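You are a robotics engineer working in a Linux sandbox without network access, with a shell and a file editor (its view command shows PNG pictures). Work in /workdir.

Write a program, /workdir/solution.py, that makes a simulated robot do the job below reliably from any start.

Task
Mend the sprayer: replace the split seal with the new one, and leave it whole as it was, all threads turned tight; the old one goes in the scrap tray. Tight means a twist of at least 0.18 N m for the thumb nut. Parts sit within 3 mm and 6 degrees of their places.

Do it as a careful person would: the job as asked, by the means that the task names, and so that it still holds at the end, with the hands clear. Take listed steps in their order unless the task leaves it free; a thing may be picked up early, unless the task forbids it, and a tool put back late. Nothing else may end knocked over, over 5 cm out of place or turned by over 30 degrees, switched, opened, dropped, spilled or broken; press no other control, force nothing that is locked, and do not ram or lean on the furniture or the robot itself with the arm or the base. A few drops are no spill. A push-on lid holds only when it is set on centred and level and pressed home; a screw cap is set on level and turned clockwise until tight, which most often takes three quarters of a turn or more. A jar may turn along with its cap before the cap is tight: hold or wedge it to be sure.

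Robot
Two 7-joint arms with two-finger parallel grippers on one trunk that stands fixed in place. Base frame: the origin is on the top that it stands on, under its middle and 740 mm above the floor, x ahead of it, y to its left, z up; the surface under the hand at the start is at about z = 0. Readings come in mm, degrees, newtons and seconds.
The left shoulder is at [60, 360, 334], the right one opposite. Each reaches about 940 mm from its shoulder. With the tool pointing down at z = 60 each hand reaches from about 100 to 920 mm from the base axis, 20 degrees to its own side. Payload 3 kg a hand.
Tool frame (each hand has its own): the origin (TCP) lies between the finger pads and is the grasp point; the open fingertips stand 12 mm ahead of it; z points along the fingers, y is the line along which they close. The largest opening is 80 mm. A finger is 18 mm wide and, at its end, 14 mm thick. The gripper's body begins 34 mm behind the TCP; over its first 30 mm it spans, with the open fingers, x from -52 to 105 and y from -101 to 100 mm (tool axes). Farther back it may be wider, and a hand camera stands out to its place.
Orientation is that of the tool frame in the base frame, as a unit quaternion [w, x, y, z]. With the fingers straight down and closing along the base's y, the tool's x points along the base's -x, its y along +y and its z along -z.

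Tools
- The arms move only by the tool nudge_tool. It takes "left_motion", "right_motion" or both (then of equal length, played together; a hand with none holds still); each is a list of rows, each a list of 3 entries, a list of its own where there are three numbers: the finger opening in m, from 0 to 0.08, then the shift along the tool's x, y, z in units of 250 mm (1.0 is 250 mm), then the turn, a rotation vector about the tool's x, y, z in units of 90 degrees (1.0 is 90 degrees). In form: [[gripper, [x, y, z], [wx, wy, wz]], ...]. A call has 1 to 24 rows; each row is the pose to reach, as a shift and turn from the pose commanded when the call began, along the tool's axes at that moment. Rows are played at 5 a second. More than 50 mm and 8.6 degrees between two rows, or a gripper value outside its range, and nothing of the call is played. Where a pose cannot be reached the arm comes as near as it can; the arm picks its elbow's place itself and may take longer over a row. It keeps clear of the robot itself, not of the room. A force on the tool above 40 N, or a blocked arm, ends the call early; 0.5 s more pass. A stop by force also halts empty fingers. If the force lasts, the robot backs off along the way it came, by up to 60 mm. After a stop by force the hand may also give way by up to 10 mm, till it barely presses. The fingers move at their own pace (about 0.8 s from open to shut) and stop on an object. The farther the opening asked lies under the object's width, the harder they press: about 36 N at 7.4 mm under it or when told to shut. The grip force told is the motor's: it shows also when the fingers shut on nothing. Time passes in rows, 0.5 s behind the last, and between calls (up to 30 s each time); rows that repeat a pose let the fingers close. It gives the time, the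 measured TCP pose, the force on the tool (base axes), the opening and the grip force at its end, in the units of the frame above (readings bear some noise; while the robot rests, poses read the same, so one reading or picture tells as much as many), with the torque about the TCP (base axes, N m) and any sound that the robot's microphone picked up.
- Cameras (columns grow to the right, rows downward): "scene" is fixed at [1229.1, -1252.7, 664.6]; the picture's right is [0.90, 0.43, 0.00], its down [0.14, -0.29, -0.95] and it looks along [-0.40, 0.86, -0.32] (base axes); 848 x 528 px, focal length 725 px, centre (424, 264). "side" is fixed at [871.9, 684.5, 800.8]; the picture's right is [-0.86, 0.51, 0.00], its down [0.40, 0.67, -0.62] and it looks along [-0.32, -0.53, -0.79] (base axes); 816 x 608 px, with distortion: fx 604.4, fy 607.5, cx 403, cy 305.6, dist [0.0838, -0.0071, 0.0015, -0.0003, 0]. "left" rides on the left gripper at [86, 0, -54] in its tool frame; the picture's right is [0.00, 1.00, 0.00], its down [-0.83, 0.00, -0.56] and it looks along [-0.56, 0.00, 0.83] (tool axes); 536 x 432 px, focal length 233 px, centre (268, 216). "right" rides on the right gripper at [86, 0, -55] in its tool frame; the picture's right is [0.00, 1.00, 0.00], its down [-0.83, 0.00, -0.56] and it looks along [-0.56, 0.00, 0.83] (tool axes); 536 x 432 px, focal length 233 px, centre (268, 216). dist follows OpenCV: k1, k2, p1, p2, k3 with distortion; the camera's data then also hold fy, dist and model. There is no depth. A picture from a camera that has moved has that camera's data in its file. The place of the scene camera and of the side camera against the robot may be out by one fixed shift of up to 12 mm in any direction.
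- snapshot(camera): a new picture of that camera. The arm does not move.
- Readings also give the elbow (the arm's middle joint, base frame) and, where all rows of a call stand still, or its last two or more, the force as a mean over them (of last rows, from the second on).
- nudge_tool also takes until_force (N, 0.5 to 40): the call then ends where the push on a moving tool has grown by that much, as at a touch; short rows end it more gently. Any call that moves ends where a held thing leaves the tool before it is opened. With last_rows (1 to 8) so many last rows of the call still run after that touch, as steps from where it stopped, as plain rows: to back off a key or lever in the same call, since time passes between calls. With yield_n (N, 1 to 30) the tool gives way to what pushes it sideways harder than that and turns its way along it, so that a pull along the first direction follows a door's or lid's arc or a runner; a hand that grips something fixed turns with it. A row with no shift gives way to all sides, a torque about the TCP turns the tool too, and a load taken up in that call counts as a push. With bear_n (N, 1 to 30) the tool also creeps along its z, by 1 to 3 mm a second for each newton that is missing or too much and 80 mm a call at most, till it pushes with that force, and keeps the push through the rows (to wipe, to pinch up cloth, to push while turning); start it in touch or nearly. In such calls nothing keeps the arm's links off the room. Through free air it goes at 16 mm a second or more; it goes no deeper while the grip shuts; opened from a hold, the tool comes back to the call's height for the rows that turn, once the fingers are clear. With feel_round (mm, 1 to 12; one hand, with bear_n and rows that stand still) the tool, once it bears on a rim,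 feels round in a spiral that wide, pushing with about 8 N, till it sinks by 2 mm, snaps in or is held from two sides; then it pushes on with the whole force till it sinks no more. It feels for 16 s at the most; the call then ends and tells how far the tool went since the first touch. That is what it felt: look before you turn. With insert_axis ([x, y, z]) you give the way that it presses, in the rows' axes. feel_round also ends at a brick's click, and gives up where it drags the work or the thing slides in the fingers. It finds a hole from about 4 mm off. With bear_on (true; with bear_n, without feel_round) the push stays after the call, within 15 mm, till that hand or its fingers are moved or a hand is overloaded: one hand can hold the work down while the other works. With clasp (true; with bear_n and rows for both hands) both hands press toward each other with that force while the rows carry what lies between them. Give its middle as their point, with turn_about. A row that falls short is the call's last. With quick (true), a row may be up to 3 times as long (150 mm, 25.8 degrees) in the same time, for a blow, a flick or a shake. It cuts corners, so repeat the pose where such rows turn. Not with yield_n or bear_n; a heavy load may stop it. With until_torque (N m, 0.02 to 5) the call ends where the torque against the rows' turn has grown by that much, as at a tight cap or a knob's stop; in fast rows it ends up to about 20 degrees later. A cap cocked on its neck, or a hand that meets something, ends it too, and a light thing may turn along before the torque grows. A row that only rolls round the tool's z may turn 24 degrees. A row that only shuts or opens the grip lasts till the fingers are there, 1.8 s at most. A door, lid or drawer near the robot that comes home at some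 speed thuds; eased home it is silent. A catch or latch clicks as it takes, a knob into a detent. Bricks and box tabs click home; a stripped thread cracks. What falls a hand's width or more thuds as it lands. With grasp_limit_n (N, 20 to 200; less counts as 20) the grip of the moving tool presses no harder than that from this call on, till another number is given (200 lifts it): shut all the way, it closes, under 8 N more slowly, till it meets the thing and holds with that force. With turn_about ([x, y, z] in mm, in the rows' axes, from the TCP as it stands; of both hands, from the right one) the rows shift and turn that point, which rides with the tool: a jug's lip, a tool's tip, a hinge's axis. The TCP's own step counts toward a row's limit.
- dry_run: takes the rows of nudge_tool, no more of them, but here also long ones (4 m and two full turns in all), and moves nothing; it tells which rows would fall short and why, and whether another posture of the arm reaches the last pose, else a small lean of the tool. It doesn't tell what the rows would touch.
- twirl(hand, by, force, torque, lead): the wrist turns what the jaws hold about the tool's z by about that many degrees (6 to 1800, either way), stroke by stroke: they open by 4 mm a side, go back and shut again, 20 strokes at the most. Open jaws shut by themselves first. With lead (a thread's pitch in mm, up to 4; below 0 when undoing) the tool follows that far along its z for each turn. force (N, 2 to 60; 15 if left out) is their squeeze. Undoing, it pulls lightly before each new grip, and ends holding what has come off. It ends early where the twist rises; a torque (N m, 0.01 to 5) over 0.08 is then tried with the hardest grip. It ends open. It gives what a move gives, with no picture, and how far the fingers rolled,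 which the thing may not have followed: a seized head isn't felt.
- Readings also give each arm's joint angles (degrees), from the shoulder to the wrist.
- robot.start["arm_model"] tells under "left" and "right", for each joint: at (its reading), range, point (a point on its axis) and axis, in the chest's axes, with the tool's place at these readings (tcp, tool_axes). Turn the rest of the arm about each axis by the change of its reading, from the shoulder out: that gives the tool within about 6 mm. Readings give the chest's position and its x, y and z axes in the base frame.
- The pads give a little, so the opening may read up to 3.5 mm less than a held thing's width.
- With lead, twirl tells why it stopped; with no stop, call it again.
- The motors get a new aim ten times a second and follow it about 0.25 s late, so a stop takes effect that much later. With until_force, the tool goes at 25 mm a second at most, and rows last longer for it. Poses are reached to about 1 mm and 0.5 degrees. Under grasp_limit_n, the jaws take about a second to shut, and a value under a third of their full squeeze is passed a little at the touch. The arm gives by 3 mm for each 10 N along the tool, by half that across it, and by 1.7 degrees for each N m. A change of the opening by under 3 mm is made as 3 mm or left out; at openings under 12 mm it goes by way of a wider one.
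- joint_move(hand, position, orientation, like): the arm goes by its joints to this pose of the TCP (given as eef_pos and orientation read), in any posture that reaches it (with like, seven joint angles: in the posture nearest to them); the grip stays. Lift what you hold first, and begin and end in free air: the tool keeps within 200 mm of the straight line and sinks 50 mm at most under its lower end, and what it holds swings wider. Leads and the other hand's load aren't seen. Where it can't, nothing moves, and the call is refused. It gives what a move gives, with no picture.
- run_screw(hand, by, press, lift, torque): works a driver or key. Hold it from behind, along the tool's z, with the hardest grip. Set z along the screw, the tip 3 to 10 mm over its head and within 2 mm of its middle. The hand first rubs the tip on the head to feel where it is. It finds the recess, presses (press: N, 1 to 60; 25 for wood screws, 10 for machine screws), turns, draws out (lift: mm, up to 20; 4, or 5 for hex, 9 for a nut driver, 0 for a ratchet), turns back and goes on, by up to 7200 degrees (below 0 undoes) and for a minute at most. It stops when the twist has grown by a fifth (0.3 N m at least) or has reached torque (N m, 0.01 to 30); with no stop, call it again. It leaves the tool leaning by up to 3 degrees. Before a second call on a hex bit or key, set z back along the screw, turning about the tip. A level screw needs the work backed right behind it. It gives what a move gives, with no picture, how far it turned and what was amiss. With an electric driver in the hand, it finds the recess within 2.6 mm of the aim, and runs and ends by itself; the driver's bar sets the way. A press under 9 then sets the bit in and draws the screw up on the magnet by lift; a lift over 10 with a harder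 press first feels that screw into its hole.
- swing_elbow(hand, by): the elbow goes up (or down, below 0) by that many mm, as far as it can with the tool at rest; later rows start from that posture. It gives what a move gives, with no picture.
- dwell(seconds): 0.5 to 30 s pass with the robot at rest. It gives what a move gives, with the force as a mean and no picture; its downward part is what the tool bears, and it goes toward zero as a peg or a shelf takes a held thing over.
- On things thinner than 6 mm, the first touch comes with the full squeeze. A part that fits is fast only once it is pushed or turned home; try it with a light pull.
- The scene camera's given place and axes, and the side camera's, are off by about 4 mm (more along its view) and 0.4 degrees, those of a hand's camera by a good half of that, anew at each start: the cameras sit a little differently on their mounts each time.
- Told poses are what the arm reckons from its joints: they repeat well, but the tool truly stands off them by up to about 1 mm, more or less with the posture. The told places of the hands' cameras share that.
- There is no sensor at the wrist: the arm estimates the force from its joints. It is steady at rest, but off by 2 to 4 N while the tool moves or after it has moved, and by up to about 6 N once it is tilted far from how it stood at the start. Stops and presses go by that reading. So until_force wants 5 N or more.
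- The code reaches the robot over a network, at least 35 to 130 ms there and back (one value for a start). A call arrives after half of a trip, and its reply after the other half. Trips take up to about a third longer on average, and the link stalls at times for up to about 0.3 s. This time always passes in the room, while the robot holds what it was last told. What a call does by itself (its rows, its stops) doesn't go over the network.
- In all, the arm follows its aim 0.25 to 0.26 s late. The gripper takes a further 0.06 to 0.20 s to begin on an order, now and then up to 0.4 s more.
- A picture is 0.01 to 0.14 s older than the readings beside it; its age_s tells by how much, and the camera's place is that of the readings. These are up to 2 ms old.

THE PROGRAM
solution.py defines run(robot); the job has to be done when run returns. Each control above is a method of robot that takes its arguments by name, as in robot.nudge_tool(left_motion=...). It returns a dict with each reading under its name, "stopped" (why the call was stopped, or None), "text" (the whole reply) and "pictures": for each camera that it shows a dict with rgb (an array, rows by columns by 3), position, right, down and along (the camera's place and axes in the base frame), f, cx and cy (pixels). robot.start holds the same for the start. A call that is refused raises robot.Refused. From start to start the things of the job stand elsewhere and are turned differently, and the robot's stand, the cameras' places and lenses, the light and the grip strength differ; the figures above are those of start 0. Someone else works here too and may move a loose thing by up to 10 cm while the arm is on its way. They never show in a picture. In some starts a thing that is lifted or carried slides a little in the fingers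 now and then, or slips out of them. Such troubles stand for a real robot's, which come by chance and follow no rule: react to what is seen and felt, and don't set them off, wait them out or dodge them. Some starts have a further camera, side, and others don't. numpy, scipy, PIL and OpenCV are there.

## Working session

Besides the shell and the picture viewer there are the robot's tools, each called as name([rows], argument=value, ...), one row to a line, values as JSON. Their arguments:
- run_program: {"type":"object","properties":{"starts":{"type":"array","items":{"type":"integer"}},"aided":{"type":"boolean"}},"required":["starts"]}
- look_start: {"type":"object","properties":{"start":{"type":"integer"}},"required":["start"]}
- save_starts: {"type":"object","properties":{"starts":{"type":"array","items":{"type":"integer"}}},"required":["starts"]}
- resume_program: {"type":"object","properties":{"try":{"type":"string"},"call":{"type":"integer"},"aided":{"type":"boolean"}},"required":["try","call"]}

Start 0 reads:
time_s: 0.0
left_eef_pos: [483.2, 466.6, 302.7]
left_orientation: [0.0, 0.0, 1.0, 0.0]
left_wrist_force: [0.0, 0.0, 0.0]
left_moment: [0.0, 0.0, 0.0]
left_gripper_width: 80.1
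left_gripper_force: 0.0
left_joint angles: [-14.0, -17.1, -0.2, 141.8, -0.1, 55.4, -14.1]
left_elbow: [46.0, 357.1, 660.1]
right_eef_pos: [532.0, -81.5, 309.4]
right_orientation: [0.0, 0.0, 1.0, 0.0]
right_wrist_force: [0.0, 0.0, 0.0]
right_moment: [0.0, 0.0, 0.0]
right_gripper_width: 80.1
right_gripper_force: 0.0
right_joint angles: [26.0, 1.4, 4.6, 120.3, -0.1, 58.3, 30.7]
right_elbow: [138.1, -315.0, 648.0]
chest position: [0.0, -0.1, 334.2]
chest axes: [[1.0, 0.0, 0.0], [0.0, 1.0, 0.0], [0.0, 0.0, 1.0]]
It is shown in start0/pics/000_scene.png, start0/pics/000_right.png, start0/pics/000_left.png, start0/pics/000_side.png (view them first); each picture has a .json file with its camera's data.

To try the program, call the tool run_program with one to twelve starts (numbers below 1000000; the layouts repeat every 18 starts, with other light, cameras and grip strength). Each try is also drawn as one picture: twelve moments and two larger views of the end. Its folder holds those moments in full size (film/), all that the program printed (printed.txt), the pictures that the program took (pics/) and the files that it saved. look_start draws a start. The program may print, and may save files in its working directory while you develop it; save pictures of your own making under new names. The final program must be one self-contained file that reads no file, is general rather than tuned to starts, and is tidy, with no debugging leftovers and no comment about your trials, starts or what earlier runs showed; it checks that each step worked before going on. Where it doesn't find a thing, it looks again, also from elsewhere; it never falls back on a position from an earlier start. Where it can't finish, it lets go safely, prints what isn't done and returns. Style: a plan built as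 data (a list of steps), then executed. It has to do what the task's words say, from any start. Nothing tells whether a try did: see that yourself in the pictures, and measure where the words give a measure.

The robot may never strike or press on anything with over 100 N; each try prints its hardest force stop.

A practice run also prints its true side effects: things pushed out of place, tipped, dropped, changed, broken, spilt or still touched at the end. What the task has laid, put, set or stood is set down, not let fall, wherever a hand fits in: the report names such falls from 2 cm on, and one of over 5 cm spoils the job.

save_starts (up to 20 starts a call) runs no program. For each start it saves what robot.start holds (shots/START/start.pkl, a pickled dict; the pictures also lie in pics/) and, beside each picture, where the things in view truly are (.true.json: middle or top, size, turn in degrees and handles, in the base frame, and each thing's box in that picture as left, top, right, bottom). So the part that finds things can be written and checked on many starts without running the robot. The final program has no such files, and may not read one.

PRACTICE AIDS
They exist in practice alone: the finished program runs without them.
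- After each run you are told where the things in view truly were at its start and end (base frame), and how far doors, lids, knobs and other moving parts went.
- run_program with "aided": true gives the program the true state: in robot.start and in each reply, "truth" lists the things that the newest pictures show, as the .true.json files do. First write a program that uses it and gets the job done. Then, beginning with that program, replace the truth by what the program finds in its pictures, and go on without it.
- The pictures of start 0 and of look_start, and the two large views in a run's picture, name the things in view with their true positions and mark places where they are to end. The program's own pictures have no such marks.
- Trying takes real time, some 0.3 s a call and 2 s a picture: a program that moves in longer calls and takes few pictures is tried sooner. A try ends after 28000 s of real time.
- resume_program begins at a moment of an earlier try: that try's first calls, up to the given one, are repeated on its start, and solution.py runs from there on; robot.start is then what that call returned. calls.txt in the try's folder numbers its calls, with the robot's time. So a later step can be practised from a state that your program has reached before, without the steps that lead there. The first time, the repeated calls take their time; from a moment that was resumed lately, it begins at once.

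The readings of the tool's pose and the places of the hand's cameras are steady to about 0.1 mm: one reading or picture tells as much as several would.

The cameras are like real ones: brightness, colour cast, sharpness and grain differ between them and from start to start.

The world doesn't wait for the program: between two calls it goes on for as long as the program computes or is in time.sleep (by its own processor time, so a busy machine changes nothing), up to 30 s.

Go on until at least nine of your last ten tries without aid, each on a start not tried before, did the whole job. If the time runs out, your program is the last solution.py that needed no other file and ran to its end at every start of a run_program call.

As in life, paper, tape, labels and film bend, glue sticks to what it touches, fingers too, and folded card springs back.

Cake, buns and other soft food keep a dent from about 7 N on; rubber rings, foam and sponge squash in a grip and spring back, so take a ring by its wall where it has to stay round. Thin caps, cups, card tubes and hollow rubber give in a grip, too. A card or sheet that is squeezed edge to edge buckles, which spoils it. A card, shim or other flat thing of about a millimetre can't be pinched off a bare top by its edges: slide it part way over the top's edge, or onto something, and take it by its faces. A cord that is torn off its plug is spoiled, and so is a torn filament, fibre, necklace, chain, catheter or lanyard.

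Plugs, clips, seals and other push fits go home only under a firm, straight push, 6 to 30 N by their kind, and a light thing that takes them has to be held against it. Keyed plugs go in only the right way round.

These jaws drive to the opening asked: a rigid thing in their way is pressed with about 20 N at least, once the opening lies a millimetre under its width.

```bash
cd /workdir; ls -laR . | head -60; nproc; python3 --version
```

```text
.:
total 16
drwxr-xr-x  4 agent agent 4096 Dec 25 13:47 .
drwxr-xr-x 22 root  root  4096 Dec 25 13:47 ..
drwxr-xr-x  2 agent agent 4096 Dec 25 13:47 pics
drwxr-xr-x  3 agent agent 4096 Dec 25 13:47 start0

./pics:
total 8
drwxr-xr-x 2 agent agent 4096 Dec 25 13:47 .
drwxr-xr-x 4 agent agent 4096 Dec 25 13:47 ..

./start0:
total 12
drwxr-xr-x 3 agent agent 4096 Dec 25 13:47 .
drwxr-xr-x 4 agent agent 4096 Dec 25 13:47 ..
drwxr-xr-x 2 agent agent 4096 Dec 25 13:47 pics

./start0/pics:
total 2148
drwxr-xr-x 2 agent agent   4096 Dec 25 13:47 .
drwxr-xr-x 3 agent agent   4096 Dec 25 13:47 ..
-rw-r--r-- 1 agent agent    193 Jan  1  1970 000_left.json
-rw-r--r-- 1 agent agent 349382 Jan  1  1970 000_left.png
-rw-r--r-- 1 agent agent    192 Jan  1  1970 000_right.json
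-rw-r--r-- 1 agent agent 359350 Jan  1  1970 000_right.png
-rw-r--r-- 1 agent agent    196 Jan  1  1970 000_scene.json
-rw-r--r-- 1 agent agent 778710 Jan  1  1970 000_scene.png
-rw-r--r-- 1 agent agent    274 Jan  1  1970 000_side.json
-rw-r--r-- 1 agent agent 676820 Jan  1  1970 000_side.png
2
Python 3.13.15
```

View /workdir/start0/pics/000_scene.png

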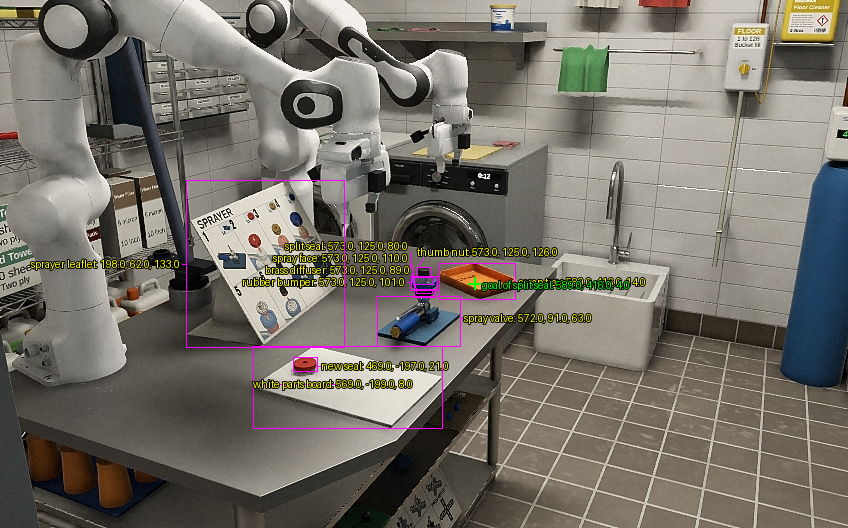

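View /workdir/start0/pics/000_right.png

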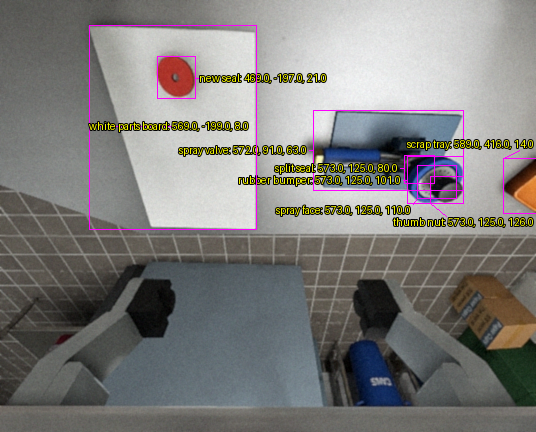

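View /workdir/start0/pics/000_left.png

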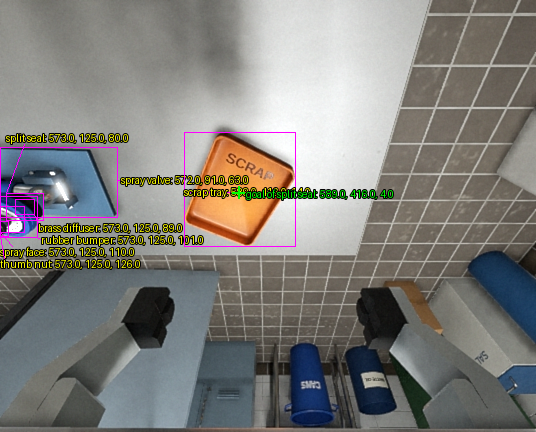

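View /workdir/start0/pics/000_side.png

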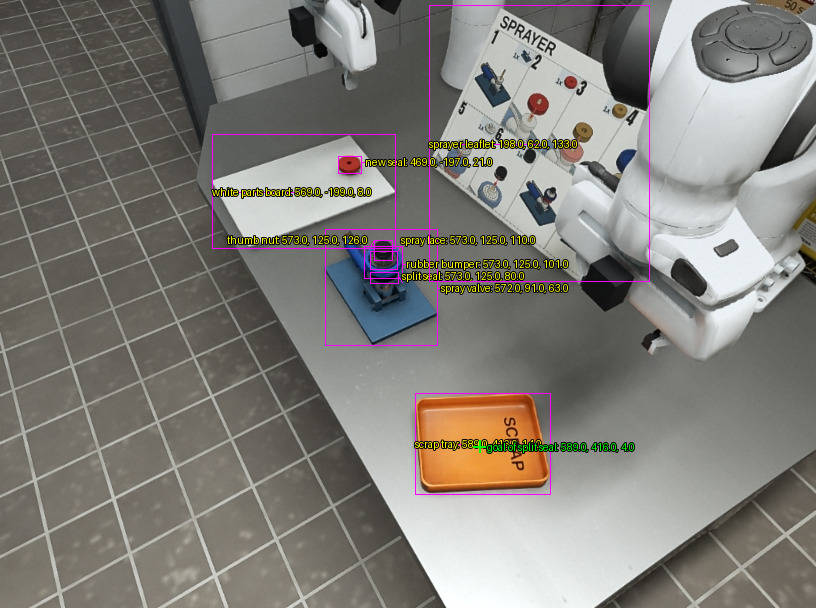

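save_starts(starts=[0,1,2,3,4,5,6,7,8,9,10,11,12,13,14,15,16,17])

```text
shots/0: start.pkl, pics/000_scene.true.json, pics/000_right.true.json, pics/000_left.true.json, pics/000_side.true.json
shots/1: start.pkl, pics/000_scene.true.json, pics/000_right.true.json, pics/000_left.true.json, pics/000_side.true.json
shots/2: start.pkl, pics/000_scene.true.json, pics/000_right.true.json, pics/000_left.true.json, pics/000_side.true.json
shots/3: start.pkl, pics/000_scene.true.json, pics/000_right.true.json, pics/000_left.true.json, pics/000_side.true.json
shots/4: start.pkl, pics/000_scene.true.json, pics/000_right.true.json, pics/000_left.true.json, pics/000_side.true.json
shots/5: start.pkl, pics/000_scene.true.json, pics/000_right.true.json, pics/000_left.true.json, pics/000_side.true.json
shots/6: start.pkl, pics/000_scene.true.json, pics/000_right.true.json, pics/000_left.true.json, pics/000_side.true.json
shots/7: start.pkl, pics/000_scene.true.json, pics/000_right.true.json, pics/000_left.true.json, pics/000_side.true.json
shots/8: start.pkl, pics/000_scene.true.json, pics/000_right.true.json, pics/000_left.true.json, pics/000_side.true.json
shots/9: start.pkl, pics/000_scene.true.json, pics/000_right.true.json, pics/000_left.true.json, pics/000_side.true.json
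shots/10: start.pkl, pics/000_scene.true.json, pics/000_right.true.json, pics/000_left.true.json, pics/000_side.true.json
shots/11: start.pkl, pics/000_scene.true.json, pics/000_right.true.json, pics/000_left.true.json, pics/000_side.true.json
shots/12: start.pkl, pics/000_scene.true.json, pics/000_right.true.json, pics/000_left.true.json, pics/000_side.true.json
shots/13: start.pkl, pics/000_scene.true.json, pics/000_right.true.json, pics/000_left.true.json, pics/000_side.true.json
shots/14: start.pkl, pics/000_scene.true.json, pics/000_right.true.json, pics/000_left.true.json, pics/000_side.true.json
shots/15: start.pkl, pics/000_scene.true.json, pics/000_right.true.json, pics/000_left.true.json, pics/000_side.true.json
shots/16: start.pkl, pics/000_scene.true.json, pics/000_right.true.json, pics/000_left.true.json, pics/000_side.true.json
shots/17: start.pkl, pics/000_scene.true.json, pics/000_right.true.json, pics/000_left.true.json, pics/000_side.true.json
```

```bash
cd /workdir; cat start0/pics/*.json; ls -R shots | head -40; pip list 2>/dev/null
```

```text
{"position": [397.1, 467.0, 356.1], "right": [0.0016, 1.0, 0.0009], "down": [0.8265, -0.0018, 0.5629], "along": [0.5629, -0.0002, -0.8265], "f": 233.3, "cx": 268.0, "cy": 216.0, "age_s": 0.087}{"position": [446.1, -81.7, 364.2], "right": [0.0019, 1.0, 0.0006], "down": [0.8269, -0.0019, 0.5623], "along": [0.5623, -0.0006, -0.8269], "f": 233.3, "cx": 268.0, "cy": 216.0, "age_s": 0.09}{"position": [1229.1, -1252.7, 664.6], "right": [0.9049, 0.4256, 0.0], "down": [0.1356, -0.2884, -0.9479], "along": [-0.4034, 0.8577, -0.3187], "f": 725.3, "cx": 424.0, "cy": 264.0, "age_s": 0.08}{"position": [871.9, 684.5, 800.8], "right": [-0.8572, 0.5149, 0.0], "down": [0.4046, 0.6735, -0.6186], "along": [-0.3185, -0.5303, -0.7857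], "f": 604.4, "cx": 403.0, "cy": 305.6, "fy": 607.5, "dist": [0.0838, -0.0071, 0.0015, -0.0003, 0], "model": "radial", "age_s": 0.086}shots:
0
1
10
11
12
13
14
15
16
17
2
3
4
5
6
7
8
9

shots/0:
pics
start.pkl

shots/0/pics:
000_left.json
000_left.png
000_left.true.json
000_right.json
000_right.png
000_right.true.json
000_scene.json
000_scene.png
000_scene.true.json
000_side.json
000_side.png
000_side.true.json

shots/1:
pics
```

```bash
cd /workdir; cat shots/0/pics/000_scene.true.json; echo; python3 -c "
import pickle,pprint
d=pickle.load(open('shots/0/start.pkl','rb'))
for k,v in d.items():
    if k=='pictures':
        for c,p in v.items(): print(c,{a:(b if a!='rgb' else b.shape) for a,b in p.items()})
    else: print(k,':',v)
"; python3 -c "
import numpy,scipy,cv2,PIL;print(numpy.__version__,scipy.__version__,cv2.__version__,PIL.__version__)
import matplotlib"
```

```text
{"time_s": 0.0, "things": [{"name": "spray valve", "centre": [572.0, 91.0, 63.0], "size": [207.0, 120.0, 125.0], "yaw": 88.0, "tilt": 0, "foot_top_z": [0.0, 125.0], "box": [377, 296, 460, 346]}, {"name": "new seal", "centre": [469.0, -197.0, 21.0], "size": [45.0, 43.0, 9.0], "yaw": 88.0, "tilt": 0, "foot_top_z": [16.0, 25.0], "box": [293, 357, 317, 371]}, {"name": "brass diffuser", "centre": [573.0, 125.0, 89.0], "size": [36.0, 34.0, 11.0], "yaw": 88.0, "tilt": 0, "foot_top_z": [84.0, 95.0], "box": [416, 289, 432, 293]}, {"name": "rubber bumper", "centre": [573.0, 125.0, 101.0], "size": [58.0, 58.0, 13.0], "yaw": 88.0, "tilt": 0, "foot_top_z": [95.0, 108.0], "box": [411, 276, 437, 290]}, {"name": "spray face", "centre": [573.0, 125.0, 110.0], "size": [42.0, 40.0, 17.0], "yaw": 88.0, "tilt": 0, "foot_top_z": [102.0, 119.0], "box": [414, 277, 433, 284]}, {"name": "thumb nut", "centre": [573.0, 125.0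, 126.0], "size": [27.0, 27.0, 15.0], "yaw": 88.0, "tilt": 0, "foot_top_z": [119.0, 134.0], "box": [417, 267, 430, 277]}, {"name": "split seal", "centre": [573.0, 125.0, 80.0], "size": [45.0, 43.0, 9.0], "yaw": 88.0, "tilt": 0, "foot_top_z": [75.0, 84.0], "box": [414, 289, 434, 297]}, {"name": "spray scrap", "top": [589.0, 416.0, 4.0], "size": [124.0, 164.0], "yaw": 62.0}, {"name": "scrap tray", "centre": [589.0, 416.0, 14.0], "size": [130.0, 170.0, 28.0], "yaw": 62.0, "tilt": 0, "foot_top_z": [0.0, 28.0], "box": [439, 263, 515, 299]}, {"name": "white parts board", "centre": [569.0, -199.0, 8.0], "size": [200.0, 300.0, 16.0], "yaw": 88.0, "tilt": 0, "foot_top_z": [0.0, 16.0], "box": [253, 346, 442, 428]}, {"name": "sprayer leaflet", "centre": [198.0, 62.0, 133.0], "size": [420.0, 193.0, 265.0], "yaw": 97.0, "tilt": 0, "foot_top_z": [0.0, 265.0], "box": [186, 180, 344, 347]}]}
stopped : None
text : time_s: 0.0
left_eef_pos: [483.2, 466.6, 302.7]
left_orientation: [0.0, 0.0, 1.0, 0.0]
left_wrist_force: [0.0, 0.0, 0.0]
left_moment: [0.0, 0.0, 0.0]
left_gripper_width: 80.1
left_gripper_force: 0.0
left_joint angles: [-14.0, -17.1, -0.2, 141.8, -0.1, 55.4, -14.1]
left_elbow: [46.0, 357.1, 660.1]
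right_eef_pos: [532.0, -81.5, 309.4]
right_orientation: [0.0, 0.0, 1.0, 0.0]
right_wrist_force: [0.0, 0.0, 0.0]
right_moment: [0.0, 0.0, 0.0]
right_gripper_width: 80.1
right_gripper_force: 0.0
right_joint angles: [26.0, 1.4, 4.6, 120.3, -0.1, 58.3, 30.7]
right_elbow: [138.1, -315.0, 648.0]
chest position: [0.0, -0.1, 334.2]
chest axes: [[1.0, 0.0, 0.0], [0.0, 1.0, 0.0], [0.0, 0.0, 1.0]]
time_s : 0.0
left_eef_pos : [483.2, 466.6, 302.7]
left_orientation : [0.0, 0.0, 1.0, 0.0]
left_wrist_force : [0.0, 0.0, 0.0]
left_moment : [0.0, 0.0, 0.0]
left_gripper_width : 80.1
left_gripper_force : 0.0
left_joint angles : [-14.0, -17.1, -0.2, 141.8, -0.1, 55.4, -14.1]
left_elbow : [46.0, 357.1, 660.1]
right_eef_pos : [532.0, -81.5, 309.4]
right_orientation : [0.0, 0.0, 1.0, 0.0]
right_wrist_force : [0.0, 0.0, 0.0]
right_moment : [0.0, 0.0, 0.0]
right_gripper_width : 80.1
right_gripper_force : 0.0
right_joint angles : [26.0, 1.4, 4.6, 120.3, -0.1, 58.3, 30.7]
right_elbow : [138.1, -315.0, 648.0]
chest position : [0.0, -0.1, 334.2]
chest axes : [[1.0, 0.0, 0.0], [0.0, 1.0, 0.0], [0.0, 0.0, 1.0]]
scene {'position': array([ 1229.1, -1252.7,   664.6]), 'right': array([0.9049, 0.4256, 0.    ]), 'down': array([ 0.1356, -0.2884, -0.9479]), 'along': array([-0.4034,  0.8577, -0.3187]), 'f': 725.3, 'cx': 424.0, 'cy': 264.0, 'age_s': 0.08, 'rgb': (528, 848, 3)}
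right {'position': array([446.1, -81.7, 364.2]), 'right': array([1.9e-03, 1.0e+00, 6.0e-04]), 'down': array([ 0.8269, -0.0019,  0.5623]), 'along': array([ 5.623e-01, -6.000e-04, -8.269e-01]), 'f': 233.3, 'cx': 268.0, 'cy': 216.0, 'age_s': 0.09, 'rgb': (432, 536, 3)}
left {'position': array([397.1, 467. , 356.1]), 'right': array([1.6e-03, 1.0e+00, 9.0e-04]), 'down': array([ 0.8265, -0.0018,  0.5629]), 'along': array([ 5.629e-01, -2.000e-04, -8.265e-01]), 'f': 233.3, 'cx': 268.0, 'cy': 216.0, 'age_s': 0.087, 'rgb': (432, 536, 3)}
side {'position': array([871.9, 684.5, 800.8]), 'right': array([-0.8572,  0.5149,  0.    ]), 'down': array([ 0.4046,  0.6735, -0.6186]), 'along': array([-0.3185, -0.5303, -0.7857]), 'f': 604.4, 'cx': 403.0, 'cy': 305.6, 'fy': 607.5, 'dist': array([ 0.0838, -0.0071,  0.0015, -0.0003,  0.    ]), 'model': 'radial', 'age_s': 0.086, 'rgb': (608, 816, 3)}
arm_model : {'left': {'at': [-13.95, -17.15, -0.2, 141.81, -0.08, 55.35, -14.09], 'range': [[-164.0, 164.0], [-99.0, 99.0], [-164.0, 164.0], [6.0, 174.0], [-164.0, 164.0], [-33.0, 179.0], [-209.0, 119.0]], 'point': [[60.0, 360.0, 0.0], [60.0, 360.0, 0.0], [-30.4, 337.5, 302.0], [46.0, 356.8, 326.3], [397.8, 445.3, 175.8], [397.8, 445.3, 175.8], [483.2, 466.7, 68.8]], 'axis': [[0.0, 0.0, -1.0], [-0.2411, 0.9705, 0.0], [0.2862, 0.0711, -0.9555], [-0.2443, 0.9697, -0.001], [-0.7978, -0.2004, 0.5687], [-0.2436, 0.9699, 0.0001], [0.0002, -0.0001, 1.0]], 'slides': [False, False, False, False, False, False, False], 'tcp': [483.1, 466.8, -31.2], 'tool_axes': [[-1.0, -0.0001, 0.0002], [-0.0001, 1.0, 0.0001], [-0.0002, 0.0001, -1.0]]}, 'right': {'at': [26.01, 1.39, 4.57, 120.35, -0.12, 58.3, 30.66], 'range': [[-164.0, 164.0], [-99.0, 99.0], [-164.0, 164.0], [6.0, 174.0], [-164.0, 164.0], [-33.0, 179.0], [-209.0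, 119.0]], 'point': [[60.0, -360.0, 0.0], [60.0, -360.0, 0.0], [66.9, -356.7, 315.9], [137.9, -314.7, 314.0], [456.3, -126.3, 182.2], [456.3, -126.3, 182.2], [532.0, -81.5, 75.1]], 'axis': [[0.0, 0.0, 1.0], [-0.4385, 0.8987, 0.0], [0.0217, 0.0106, 0.9997], [-0.5086, 0.861, 0.0019], [0.7318, 0.4335, -0.5259], [-0.5095, 0.8604, 0.0002], [-0.0005, -0.0001, -1.0]], 'slides': [False, False, False, False, False, False, False], 'tcp': [531.9, -81.5, -24.9], 'tool_axes': [[-1.0, 0.0005, 0.0005], [0.0005, 1.0, -0.0001], [-0.0005, -0.0001, -1.0]]}}
2.3.5 1.16.1 4.12.0 12.3.0Traceback (most recent call last):
  File "<string>", line 3, in <module>
    import matplotlib
ModuleNotFoundError: No module named 'matplotlib'
```

```bash
cd /workdir; python3 -c "
import json,pickle
for s in range(18):
    d=pickle.load(open(f'shots/{s}/start.pkl','rb'))
    print('start',s,list(d['pictures']),d['left_eef_pos'],d['right_eef_pos'],d['pictures']['scene']['position'])
    T={}
    for c in d['pictures']:
        t=json.load(open(f'shots/{s}/pics/000_{c}.true.json'))
        t=t if isinstance(t,list) else t.get('things',t)
        for o in t:
            T[o['name']]=o
    for n,o in T.items(): print('   ',{k:v for k,v in o.items() if k!='box'})
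" | head -70
```

```text
start 0 ['scene', 'right', 'left', 'side'] [483.2, 466.6, 302.7] [532.0, -81.5, 309.4] [ 1229.1 -1252.7   664.6]
    {'name': 'spray valve', 'centre': [572.0, 91.0, 63.0], 'size': [207.0, 120.0, 125.0], 'yaw': 88.0, 'tilt': 0, 'foot_top_z': [0.0, 125.0]}
    {'name': 'new seal', 'centre': [469.0, -197.0, 21.0], 'size': [45.0, 43.0, 9.0], 'yaw': 88.0, 'tilt': 0, 'foot_top_z': [16.0, 25.0]}
    {'name': 'brass diffuser', 'centre': [573.0, 125.0, 89.0], 'size': [36.0, 34.0, 11.0], 'yaw': 88.0, 'tilt': 0, 'foot_top_z': [84.0, 95.0]}
    {'name': 'rubber bumper', 'centre': [573.0, 125.0, 101.0], 'size': [58.0, 58.0, 13.0], 'yaw': 88.0, 'tilt': 0, 'foot_top_z': [95.0, 108.0]}
    {'name': 'spray face', 'centre': [573.0, 125.0, 110.0], 'size': [42.0, 40.0, 17.0], 'yaw': 88.0, 'tilt': 0, 'foot_top_z': [102.0, 119.0]}
    {'name': 'thumb nut', 'centre': [573.0, 125.0, 126.0], 'size': [27.0, 27.0, 15.0], 'yaw': 88.0, 'tilt': 0, 'foot_top_z': [119.0, 134.0]}
    {'name': 'split seal', 'centre': [573.0, 125.0, 80.0], 'size': [45.0, 43.0, 9.0], 'yaw': 88.0, 'tilt': 0, 'foot_top_z': [75.0, 84.0]}
    {'name': 'spray scrap', 'top': [589.0, 416.0, 4.0], 'size': [124.0, 164.0], 'yaw': 62.0}
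    {'name': 'scrap tray', 'centre': [589.0, 416.0, 14.0], 'size': [130.0, 170.0, 28.0], 'yaw': 62.0, 'tilt': 0, 'foot_top_z': [0.0, 28.0]}
    {'name': 'white parts board', 'centre': [569.0, -199.0, 8.0], 'size': [200.0, 300.0, 16.0], 'yaw': 88.0, 'tilt': 0, 'foot_top_z': [0.0, 16.0]}
    {'name': 'sprayer leaflet', 'centre': [198.0, 62.0, 133.0], 'size': [420.0, 193.0, 265.0], 'yaw': 97.0, 'tilt': 0, 'foot_top_z': [0.0, 265.0]}
start 1 ['scene', 'right', 'left', 'side'] [492.3, 224.2, 287.6] [563.2, -217.8, 343.1] [1087.1 -686.   351.3]
    {'name': 'spray valve', 'centre': [528.0, -46.0, 63.0], 'size': [207.0, 120.0, 125.0], 'yaw': 90.0, 'tilt': 0, 'foot_top_z': [0.0, 125.0]}
    {'name': 'new seal', 'centre': [430.0, -336.0, 21.0], 'size': [45.0, 43.0, 9.0], 'yaw': 90.0, 'tilt': 0, 'foot_top_z': [16.0, 25.0]}
    {'name': 'brass diffuser', 'centre': [528.0, -13.0, 89.0], 'size': [36.0, 34.0, 11.0], 'yaw': 90.0, 'tilt': 0, 'foot_top_z': [84.0, 95.0]}
    {'name': 'rubber bumper', 'centre': [528.0, -13.0, 101.0], 'size': [58.0, 58.0, 13.0], 'yaw': 90.0, 'tilt': 0, 'foot_top_z': [95.0, 108.0]}
    {'name': 'spray face', 'centre': [528.0, -13.0, 110.0], 'size': [42.0, 40.0, 17.0], 'yaw': 90.0, 'tilt': 0, 'foot_top_z': [102.0, 119.0]}
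    {'name': 'thumb nut', 'centre': [528.0, -13.0, 126.0], 'size': [27.0, 27.0, 15.0], 'yaw': 90.0, 'tilt': 0, 'foot_top_z': [119.0, 134.0]}
    {'name': 'split seal', 'centre': [528.0, -13.0, 80.0], 'size': [45.0, 43.0, 9.0], 'yaw': 90.0, 'tilt': 0, 'foot_top_z': [75.0, 84.0]}
    {'name': 'spray scrap', 'top': [588.0, 260.0, 4.0], 'size': [124.0, 164.0], 'yaw': 90.0}
    {'name': 'scrap tray', 'centre': [588.0, 260.0, 14.0], 'size': [130.0, 170.0, 28.0], 'yaw': 90.0, 'tilt': 0, 'foot_top_z': [0.0, 28.0]}
    {'name': 'white parts board', 'centre': [530.0, -337.0, 8.0], 'size': [200.0, 300.0, 16.0], 'yaw': 90.0, 'tilt': 0, 'foot_top_z': [0.0, 16.0]}
    {'name': 'sprayer leaflet', 'centre': [223.0, 22.0, 133.0], 'size': [420.0, 193.0, 265.0], 'yaw': 88.0, 'tilt': 0, 'foot_top_z': [0.0, 265.0]}
start 2 ['scene', 'right', 'left', 'side'] [620.4, 226.5, 345.7] [630.1, -207.7, 303.6] [ 1001.8 -1115.7   392.4]
    {'name': 'spray valve', 'centre': [517.0, -39.0, 63.0], 'size': [207.0, 120.0, 125.0], 'yaw': 95.0, 'tilt': 0, 'foot_top_z': [0.0, 125.0]}
    {'name': 'new seal', 'centre': [449.0, -337.0, 21.0], 'size': [45.0, 43.0, 9.0], 'yaw': 95.0, 'tilt': 0, 'foot_top_z': [16.0, 25.0]}
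    {'name': 'brass diffuser', 'centre': [514.0, -6.0, 89.0], 'size': [36.0, 34.0, 11.0], 'yaw': 95.0, 'tilt': 0, 'foot_top_z': [84.0, 95.0]}
    {'name': 'rubber bumper', 'centre': [514.0, -6.0, 101.0], 'size': [58.0, 58.0, 13.0], 'yaw': 95.0, 'tilt': 0, 'foot_top_z': [95.0, 108.0]}
    {'name': 'spray face', 'centre': [514.0, -6.0, 110.0], 'size': [42.0, 40.0, 17.0], 'yaw': 95.0, 'tilt': 0, 'foot_top_z': [102.0, 119.0]}
    {'name': 'thumb nut', 'centre': [514.0, -6.0, 126.0], 'size': [27.0, 27.0, 15.0], 'yaw': 95.0, 'tilt': 0, 'foot_top_z': [119.0, 134.0]}
    {'name': 'split seal', 'centre': [514.0, -6.0, 80.0], 'size': [45.0, 43.0, 9.0], 'yaw': 95.0, 'tilt': 0, 'foot_top_z': [75.0, 84.0]}
    {'name': 'spray scrap', 'top': [568.0, 226.0, 4.0], 'size': [124.0, 164.0], 'yaw': 80.0}
    {'name': 'white parts board', 'centre': [548.0, -328.0, 8.0], 'size': [200.0, 300.0, 16.0], 'yaw': 95.0, 'tilt': 0, 'foot_top_z': [0.0, 16.0]}
    {'name': 'scrap tray', 'centre': [568.0, 226.0, 14.0], 'size': [130.0, 170.0, 28.0], 'yaw': 80.0, 'tilt': 0, 'foot_top_z': [0.0, 28.0]}
start 3 ['scene', 'right', 'left', 'side'] [576.8, 137.8, 354.0] [562.2, -295.5, 362.7] [714.9 735.7 406.6]
    {'name': 'spray valve', 'centre': [534.0, -137.0, 63.0], 'size': [207.0, 120.0, 125.0], 'yaw': 91.0, 'tilt': 0, 'foot_top_z': [0.0, 125.0]}
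    {'name': 'new seal', 'centre': [442.0, -429.0, 21.0], 'size': [45.0, 43.0, 9.0], 'yaw': 91.0, 'tilt': 0, 'foot_top_z': [16.0, 25.0]}
    {'name': 'brass diffuser', 'centre': [534.0, -104.0, 89.0], 'size': [36.0, 34.0, 11.0], 'yaw': 91.0, 'tilt': 0, 'foot_top_z': [84.0, 95.0]}
    {'name': 'rubber bumper', 'centre': [534.0, -104.0, 101.0], 'size': [58.0, 58.0, 13.0], 'yaw': 91.0, 'tilt': 0, 'foot_top_z': [95.0, 108.0]}
    {'name': 'spray face', 'centre': [534.0, -104.0, 110.0], 'size': [42.0, 40.0, 17.0], 'yaw': 91.0, 'tilt': 0, 'foot_top_z': [102.0, 119.0]}
    {'name': 'thumb nut', 'centre': [534.0, -104.0, 126.0], 'size': [27.0, 27.0, 15.0], 'yaw': 91.0, 'tilt': 0, 'foot_top_z': [119.0, 134.0]}
    {'name': 'split seal', 'centre': [534.0, -104.0, 80.0], 'size': [45.0, 43.0, 9.0], 'yaw': 91.0, 'tilt': 0, 'foot_top_z': [75.0, 84.0]}
    {'name': 'spray scrap', 'top': [510.0, 200.0, 4.0], 'size': [124.0, 164.0], 'yaw': 109.0}
    {'name': 'scrap tray', 'centre': [510.0, 200.0, 14.0], 'size': [130.0, 170.0, 28.0], 'yaw': 109.0, 'tilt': 0, 'foot_top_z': [0.0, 28.0]}
    {'name': 'white parts board', 'centre': [542.0, -428.0, 8.0], 'size': [200.0, 300.0, 16.0], 'yaw': 91.0, 'tilt': 0, 'foot_top_z': [0.0, 16.0]}
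start 4 ['scene', 'right', 'left', 'side'] [436.4, 351.1, 357.0] [650.7, -128.4, 274.9] [1135.   741.9  328.5]
    {'name': 'spray valve', 'centre': [539.0, 54.0, 63.0], 'size': [207.0, 120.0, 125.0], 'yaw': 85.0, 'tilt': 0, 'foot_top_z': [0.0, 125.0]}
    {'name': 'new seal', 'centre': [419.0, -228.0, 21.0], 'size': [45.0, 43.0, 9.0], 'yaw': 85.0, 'tilt': 0, 'foot_top_z': [16.0, 25.0]}
    {'name': 'brass diffuser', 'centre': [542.0, 87.0, 89.0], 'size': [36.0, 34.0, 11.0], 'yaw': 85.0, 'tilt': 0, 'foot_top_z': [84.0, 95.0]}
    {'name': 'rubber bumper', 'centre': [542.0, 87.0, 101.0], 'size': [58.0, 58.0, 13.0], 'yaw': 85.0, 'tilt': 0, 'foot_top_z': [95.0, 108.0]}
    {'name': 'spray face', 'centre': [542.0, 87.0, 110.0], 'size': [42.0, 40.0, 17.0], 'yaw': 85.0, 'tilt': 0, 'foot_top_z': [102.0, 119.0]}
    {'name': 'thumb nut', 'centre': [542.0, 87.0, 126.0], 'size': [27.0, 27.0, 15.0], 'yaw': 85.0, 'tilt': 0, 'foot_top_z': [119.0, 134.0]}
    {'name': 'split seal', 'centre': [542.0, 87.0, 80.0], 'size': [45.0, 43.0, 9.0], 'yaw': 85.0, 'tilt': 0, 'foot_top_z': [75.0, 84.0]}
    {'name': 'spray scrap', 'top': [585.0, 371.0, 4.0], 'size': [124.0, 164.0], 'yaw': 123.0}
    {'name': 'white parts board', 'centre': [519.0, -236.0, 8.0], 'size': [200.0, 300.0, 16.0], 'yaw': 85.0, 'tilt': 0, 'foot_top_z': [0.0, 16.0]}
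    {'name': 'scrap tray', 'centre': [585.0, 371.0, 14.0], 'size': [130.0, 170.0, 28.0], 'yaw': 123.0, 'tilt': 0, 'foot_top_z': [0.0, 28.0]}
start 5 ['scene', 'right', 'left', 'side'] [482.1, 467.8, 321.5] [562.5, -99.7, 306.6] [ 917.2 -599.5  316.4]
    {'name': 'spray valve', 'centre': [556.0, 111.0, 63.0], 'size': [207.0, 120.0, 125.0], 'yaw': 89.0, 'tilt': 0, 'foot_top_z': [0.0, 125.0]}
    {'name': 'new seal', 'centre': [455.0, -177.0, 21.0], 'size': [45.0, 43.0, 9.0], 'yaw': 89.0, 'tilt': 0, 'foot_top_z': [16.0, 25.0]}
    {'name': 'brass diffuser', 'centre': [557.0, 145.0, 89.0], 'size': [36.0, 34.0, 11.0], 'yaw': 89.0, 'tilt': 0, 'foot_top_z': [84.0, 95.0]}
    {'name': 'rubber bumper', 'centre': [557.0, 145.0, 101.0], 'size': [58.0, 58.0, 13.0], 'yaw': 89.0, 'tilt': 0, 'foot_top_z': [95.0, 108.0]}
    {'name': 'spray face', 'centre': [557.0, 145.0, 110.0], 'size': [42.0, 40.0, 17.0], 'yaw': 89.0, 'tilt': 0, 'foot_top_z': [102.0, 119.0]}
    {'name': 'thumb nut', 'centre': [557.0, 145.0, 126.0], 'size': [27.0, 27.0, 15.0], 'yaw': 89.0, 'tilt': 0, 'foot_top_z': [119.0, 134.0]}
    {'name': 'split seal', 'centre': [557.0, 145.0, 80.0], 'size': [45.0, 43.0, 9.0], 'yaw': 89.0, 'tilt': 0, 'foot_top_z': [75.0, 84.0]}
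    {'name': 'spray scrap', 'top': [566.0, 372.0, 4.0], 'size': [124.0, 164.0], 'yaw': 89.0}
    {'name': 'white parts board', 'centre': [555.0, -179.0, 8.0], 'size': [200.0, 300.0, 16.0], 'yaw': 89.0, 'tilt': 0, 'foot_top_z': [0.0, 16.0]}
    {'name': 'scrap tray', 'centre': [566.0, 372.0, 14.0], 'size': [130.0, 170.0, 28.0], 'yaw': 89.0, 'tilt': 0, 'foot_top_z': [0.0, 28.0]}
    {'name': 'sprayer leaflet', 'centre': [202.0, 48.0, 133.0], 'size': [420.0, 193.0, 265.0], 'yaw': 83.0, 'tilt': 0, 'foot_top_z': [0.0, 265.0]}
start 6 ['scene', 'right', 'left', 'side'] [437.2, 349.3, 332.3] [562.9, -179.6, 364.1] [1320.5 -772.5  449.8]Traceback (most recent call last):
  File "<string>", line 12, in <module>
    for n,o in T.items(): print('   ',{k:v for k,v in o.items() if k!='box'})
                          ~~~~~^^^^^^^^^^^^^^^^^^^^^^^^^^^^^^^^^^^^^^^^^^^^^^
BrokenPipeError: [Errno 32] Broken pipe
```

```bash
cd /workdir; mkdir -p dev out; cat > dev/common.py <<'EOF'
import json,pickle,numpy as np,cv2
def load(s):
    d=pickle.load(open(f'/workdir/shots/{s}/start.pkl','rb'))
    T={}
    for c in d['pictures']:
        t=json.load(open(f'/workdir/shots/{s}/pics/000_{c}.true.json'))
        for o in t['things']:
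            T[o['name']]=o
    return d,T
def montage(ims,cols,size=None):
    if size: ims=[cv2.resize(i,size,interpolation=cv2.INTER_CUBIC if i.shape[1]<size[0] else cv2.INTER_AREA) for i in ims]
    h=max(i.shape[0] for i in ims); w=max(i.shape[1] for i in ims)
    rows=(len(ims)+cols-1)//cols
    M=np.zeros((rows*h,cols*w,3),np.uint8)
    for k,i in enumerate(ims):
        if i.ndim==2: i=np.dstack([i]*3)
        M[k//cols*h:k//cols*h+i.shape[0],k%cols*w:k%cols*w+i.shape[1]]=i
    return M
def save(p,rgb): cv2.imwrite(p,np.ascontiguousarray(rgb[...,::-1]))
EOF
cd dev; python3 -c "
from common import *
for s in range(18):
    d,T=load(s)
    g=lambda n:(T[n]['centre'][:2],T[n]['yaw']) if n in T else None
    print(s,len(d['pictures']),'stem',g('thumb nut'),'seal',g('new seal'),'board',g('white parts board'),'tray',g('scrap tray'),'leaf',g('sprayer leaflet'), set(tuple(T[n]['size']) for n in T if 'seal' in n), T['thumb nut']['foot_top_z'], len(T))
    print('     ',d['left_eef_pos'],d['right_eef_pos'],d['chest position'],d['left_orientation'],d['right_orientation'])
save('../out/scenes.png',montage([load(s)[0]['pictures']['scene']['rgb'] for s in range(1,13)],3,(640,400)))
"
```

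```text
0 4 stem ([573.0, 125.0], 88.0) seal ([469.0, -197.0], 88.0) board ([569.0, -199.0], 88.0) tray ([589.0, 416.0], 62.0) leaf ([198.0, 62.0], 97.0) {(45.0, 43.0, 9.0)} [119.0, 134.0] 11
      [483.2, 466.6, 302.7] [532.0, -81.5, 309.4] [0.0, -0.1, 334.2] [0.0, 0.0, 1.0, 0.0] [0.0, 0.0, 1.0, 0.0]
1 4 stem ([528.0, -13.0], 90.0) seal ([430.0, -336.0], 90.0) board ([530.0, -337.0], 90.0) tray ([588.0, 260.0], 90.0) leaf ([223.0, 22.0], 88.0) {(45.0, 43.0, 9.0)} [119.0, 134.0] 11
      [492.3, 224.2, 287.6] [563.2, -217.8, 343.1] [0.0, -0.1, 334.0] [0.0, 0.0, 1.0, 0.0] [0.0, 0.0, 1.0, 0.0]
2 4 stem ([514.0, -6.0], 95.0) seal ([449.0, -337.0], 95.0) board ([548.0, -328.0], 95.0) tray ([568.0, 226.0], 80.0) leaf None {(45.0, 43.0, 9.0)} [119.0, 134.0] 10
      [620.4, 226.5, 345.7] [630.1, -207.7, 303.6] [-0.1, 0.1, 334.3] [0.0, 0.0, 1.0, 0.0] [0.0, 0.0, 1.0, 0.0]
3 4 stem ([534.0, -104.0], 91.0) seal ([442.0, -429.0], 91.0) board ([542.0, -428.0], 91.0) tray ([510.0, 200.0], 109.0) leaf None {(45.0, 43.0, 9.0)} [119.0, 134.0] 10
      [576.8, 137.8, 354.0] [562.2, -295.5, 362.7] [-0.1, 0.1, 334.0] [0.0, 0.001, 1.0, 0.0] [0.0, 0.0, 1.0, 0.0]
4 4 stem ([542.0, 87.0], 85.0) seal ([419.0, -228.0], 85.0) board ([519.0, -236.0], 85.0) tray ([585.0, 371.0], 123.0) leaf None {(45.0, 43.0, 9.0)} [119.0, 134.0] 10
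      [436.4, 351.1, 357.0] [650.7, -128.4, 274.9] [0.1, -0.1, 334.1] [0.0, 0.0, 1.0, 0.0] [0.0, 0.0, 1.0, 0.0]
5 4 stem ([557.0, 145.0], 89.0) seal ([455.0, -177.0], 89.0) board ([555.0, -179.0], 89.0) tray ([566.0, 372.0], 89.0) leaf ([202.0, 48.0], 83.0) {(45.0, 43.0, 9.0)} [119.0, 134.0] 11
      [482.1, 467.8, 321.5] [562.5, -99.7, 306.6] [0.0, -0.0, 334.0] [0.0, 0.0, 1.0, 0.0] [0.0, -0.001, 1.0, 0.0]
6 4 stem ([527.0, 79.0], 86.0) seal ([408.0, -237.0], 86.0) board ([508.0, -244.0], 86.0) tray ([473.0, 258.0], 78.0) leaf None {(45.0, 43.0, 9.0)} [119.0, 134.0] 10
      [437.2, 349.3, 332.3] [562.9, -179.6, 364.1] [0.0, 0.0, 333.9] [0.0, 0.0, 1.0, 0.0] [0.0, 0.0, 1.0, 0.0]
7 4 stem ([542.0, 42.0], 86.0) seal ([424.0, -274.0], 86.0) board ([524.0, -281.0], 86.0) tray ([499.0, 252.0], 71.0) leaf ([228.0, 31.0], 92.0) {(45.0, 43.0, 9.0)} [119.0, 134.0] 11
      [471.9, 296.0, 342.2] [607.4, -228.4, 285.5] [-0.0, 0.1, 334.1] [0.0, 0.0, 1.0, 0.0] [0.0, 0.0, 1.0, 0.0]
8 4 stem ([585.0, 41.0], 85.0) seal ([462.0, -273.0], 85.0) board ([561.0, -282.0], 85.0) tray ([554.0, 278.0], 107.0) leaf ([208.0, 42.0], 97.0) {(45.0, 43.0, 9.0)} [119.0, 134.0] 11
      [494.8, 310.2, 362.7] [542.1, -171.1, 276.4] [-0.1, 0.2, 333.8] [0.0, -0.001, 1.0, -0.001] [0.001, 0.0, 1.0, 0.0]
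9 4 stem ([484.0, 143.0], 94.0) seal ([411.0, -186.0], 94.0) board ([510.0, -180.0], 94.0) tray ([528.0, 459.0], 85.0) leaf None {(45.0, 43.0, 9.0)} [119.0, 134.0] 10
      [460.8, 488.8, 372.6] [630.4, -19.0, 296.2] [0.1, -0.1, 334.0] [0.001, 0.0, 1.0, -0.001] [0.001, 0.0, 1.0, 0.0]
10 4 stem ([513.0, 87.0], 90.0) seal ([420.0, -238.0], 90.0) board ([520.0, -237.0], 90.0) tray ([511.0, 339.0], 76.0) leaf ([183.0, 30.0], 91.0) {(45.0, 43.0, 9.0)} [119.0, 134.0] 11
      [475.0, 296.4, 273.0] [553.6, -82.5, 328.4] [0.0, -0.0, 334.0] [0.0, 0.0, 1.0, 0.0] [0.0, 0.0, 1.0, 0.0]
11 4 stem ([530.0, 41.0], 94.0) seal ([461.0, -289.0], 94.0) board ([560.0, -281.0], 94.0) tray ([607.0, 311.0], 62.0) leaf None {(45.0, 43.0, 9.0)} [119.0, 134.0] 10
      [530.2, 373.7, 333.0] [658.8, -156.7, 270.1] [-0.2, 0.1, 333.9] [0.0, 0.0, 1.0, 0.0] [0.0, 0.0, 1.0, 0.0]
12 4 stem ([530.0, -14.0], 86.0) seal ([413.0, -331.0], 86.0) board ([513.0, -338.0], 86.0) tray ([570.0, 331.0], 108.0) leaf None {(45.0, 43.0, 9.0)} [119.0, 134.0] 10
      [581.8, 263.9, 274.4] [631.3, -158.7, 276.2] [-0.1, -0.1, 333.8] [0.0, 0.0, 1.0, 0.0] [0.0, 0.0, 1.0, 0.0]
13 4 stem ([562.0, 75.0], 79.0) seal ([405.0, -223.0], 79.0) board ([503.0, -243.0], 79.0) tray ([581.0, 335.0], 97.0) leaf None {(45.0, 43.0, 9.0)} [119.0, 134.0] 10
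      [537.4, 324.5, 277.2] [554.3, -78.7, 328.0] [-0.1, -0.1, 334.0] [0.0, 0.0, 1.0, 0.0] [0.0, 0.0, 1.0, 0.0]
14 4 stem ([547.0, 83.0], 81.0) seal ([401.0, -221.0], 81.0) board ([500.0, -237.0], 81.0) tray ([560.0, 325.0], 65.0) leaf ([174.0, 14.0], 94.0) {(45.0, 43.0, 9.0)} [119.0, 134.0] 11
      [431.5, 356.2, 338.3] [511.3, -146.6, 340.4] [0.2, -0.1, 333.8] [-0.001, 0.001, 1.0, 0.0] [0.0, 0.0, 1.0, 0.0]
15 4 stem ([543.0, -9.0], 89.0) seal ([440.0, -330.0], 89.0) board ([540.0, -333.0], 89.0) tray ([595.0, 246.0], 125.0) leaf ([230.0, 55.0], 88.0) {(45.0, 43.0, 9.0)} [119.0, 134.0] 11
      [480.0, 210.6, 308.4] [504.1, -157.2, 298.4] [0.0, 0.1, 334.1] [0.001, 0.0, 1.0, 0.001] [-0.002, 0.0, 1.0, 0.0]
16 4 stem ([506.0, 6.0], 90.0) seal ([411.0, -318.0], 90.0) board ([511.0, -318.0], 90.0) tray ([560.0, 266.0], 93.0) leaf None {(45.0, 43.0, 9.0)} [119.0, 134.0] 10
      [577.2, 255.0, 344.7] [540.6, -166.0, 306.5] [-0.0, -0.2, 334.1] [0.0, 0.0, 1.0, 0.0] [0.0, 0.0, 1.0, 0.0]
17 4 stem ([494.0, 13.0], 93.0) seal ([417.0, -316.0], 93.0) board ([517.0, -310.0], 93.0) tray ([614.0, 217.0], 104.0) leaf ([220.0, 27.0], 96.0) {(45.0, 43.0, 9.0)} [119.0, 134.0] 11
      [600.1, 310.0, 275.5] [511.6, -130.0, 354.2] [0.1, -0.0, 334.0] [0.0, 0.0, 1.0, 0.0] [0.0, 0.0, 1.0, 0.0]
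```

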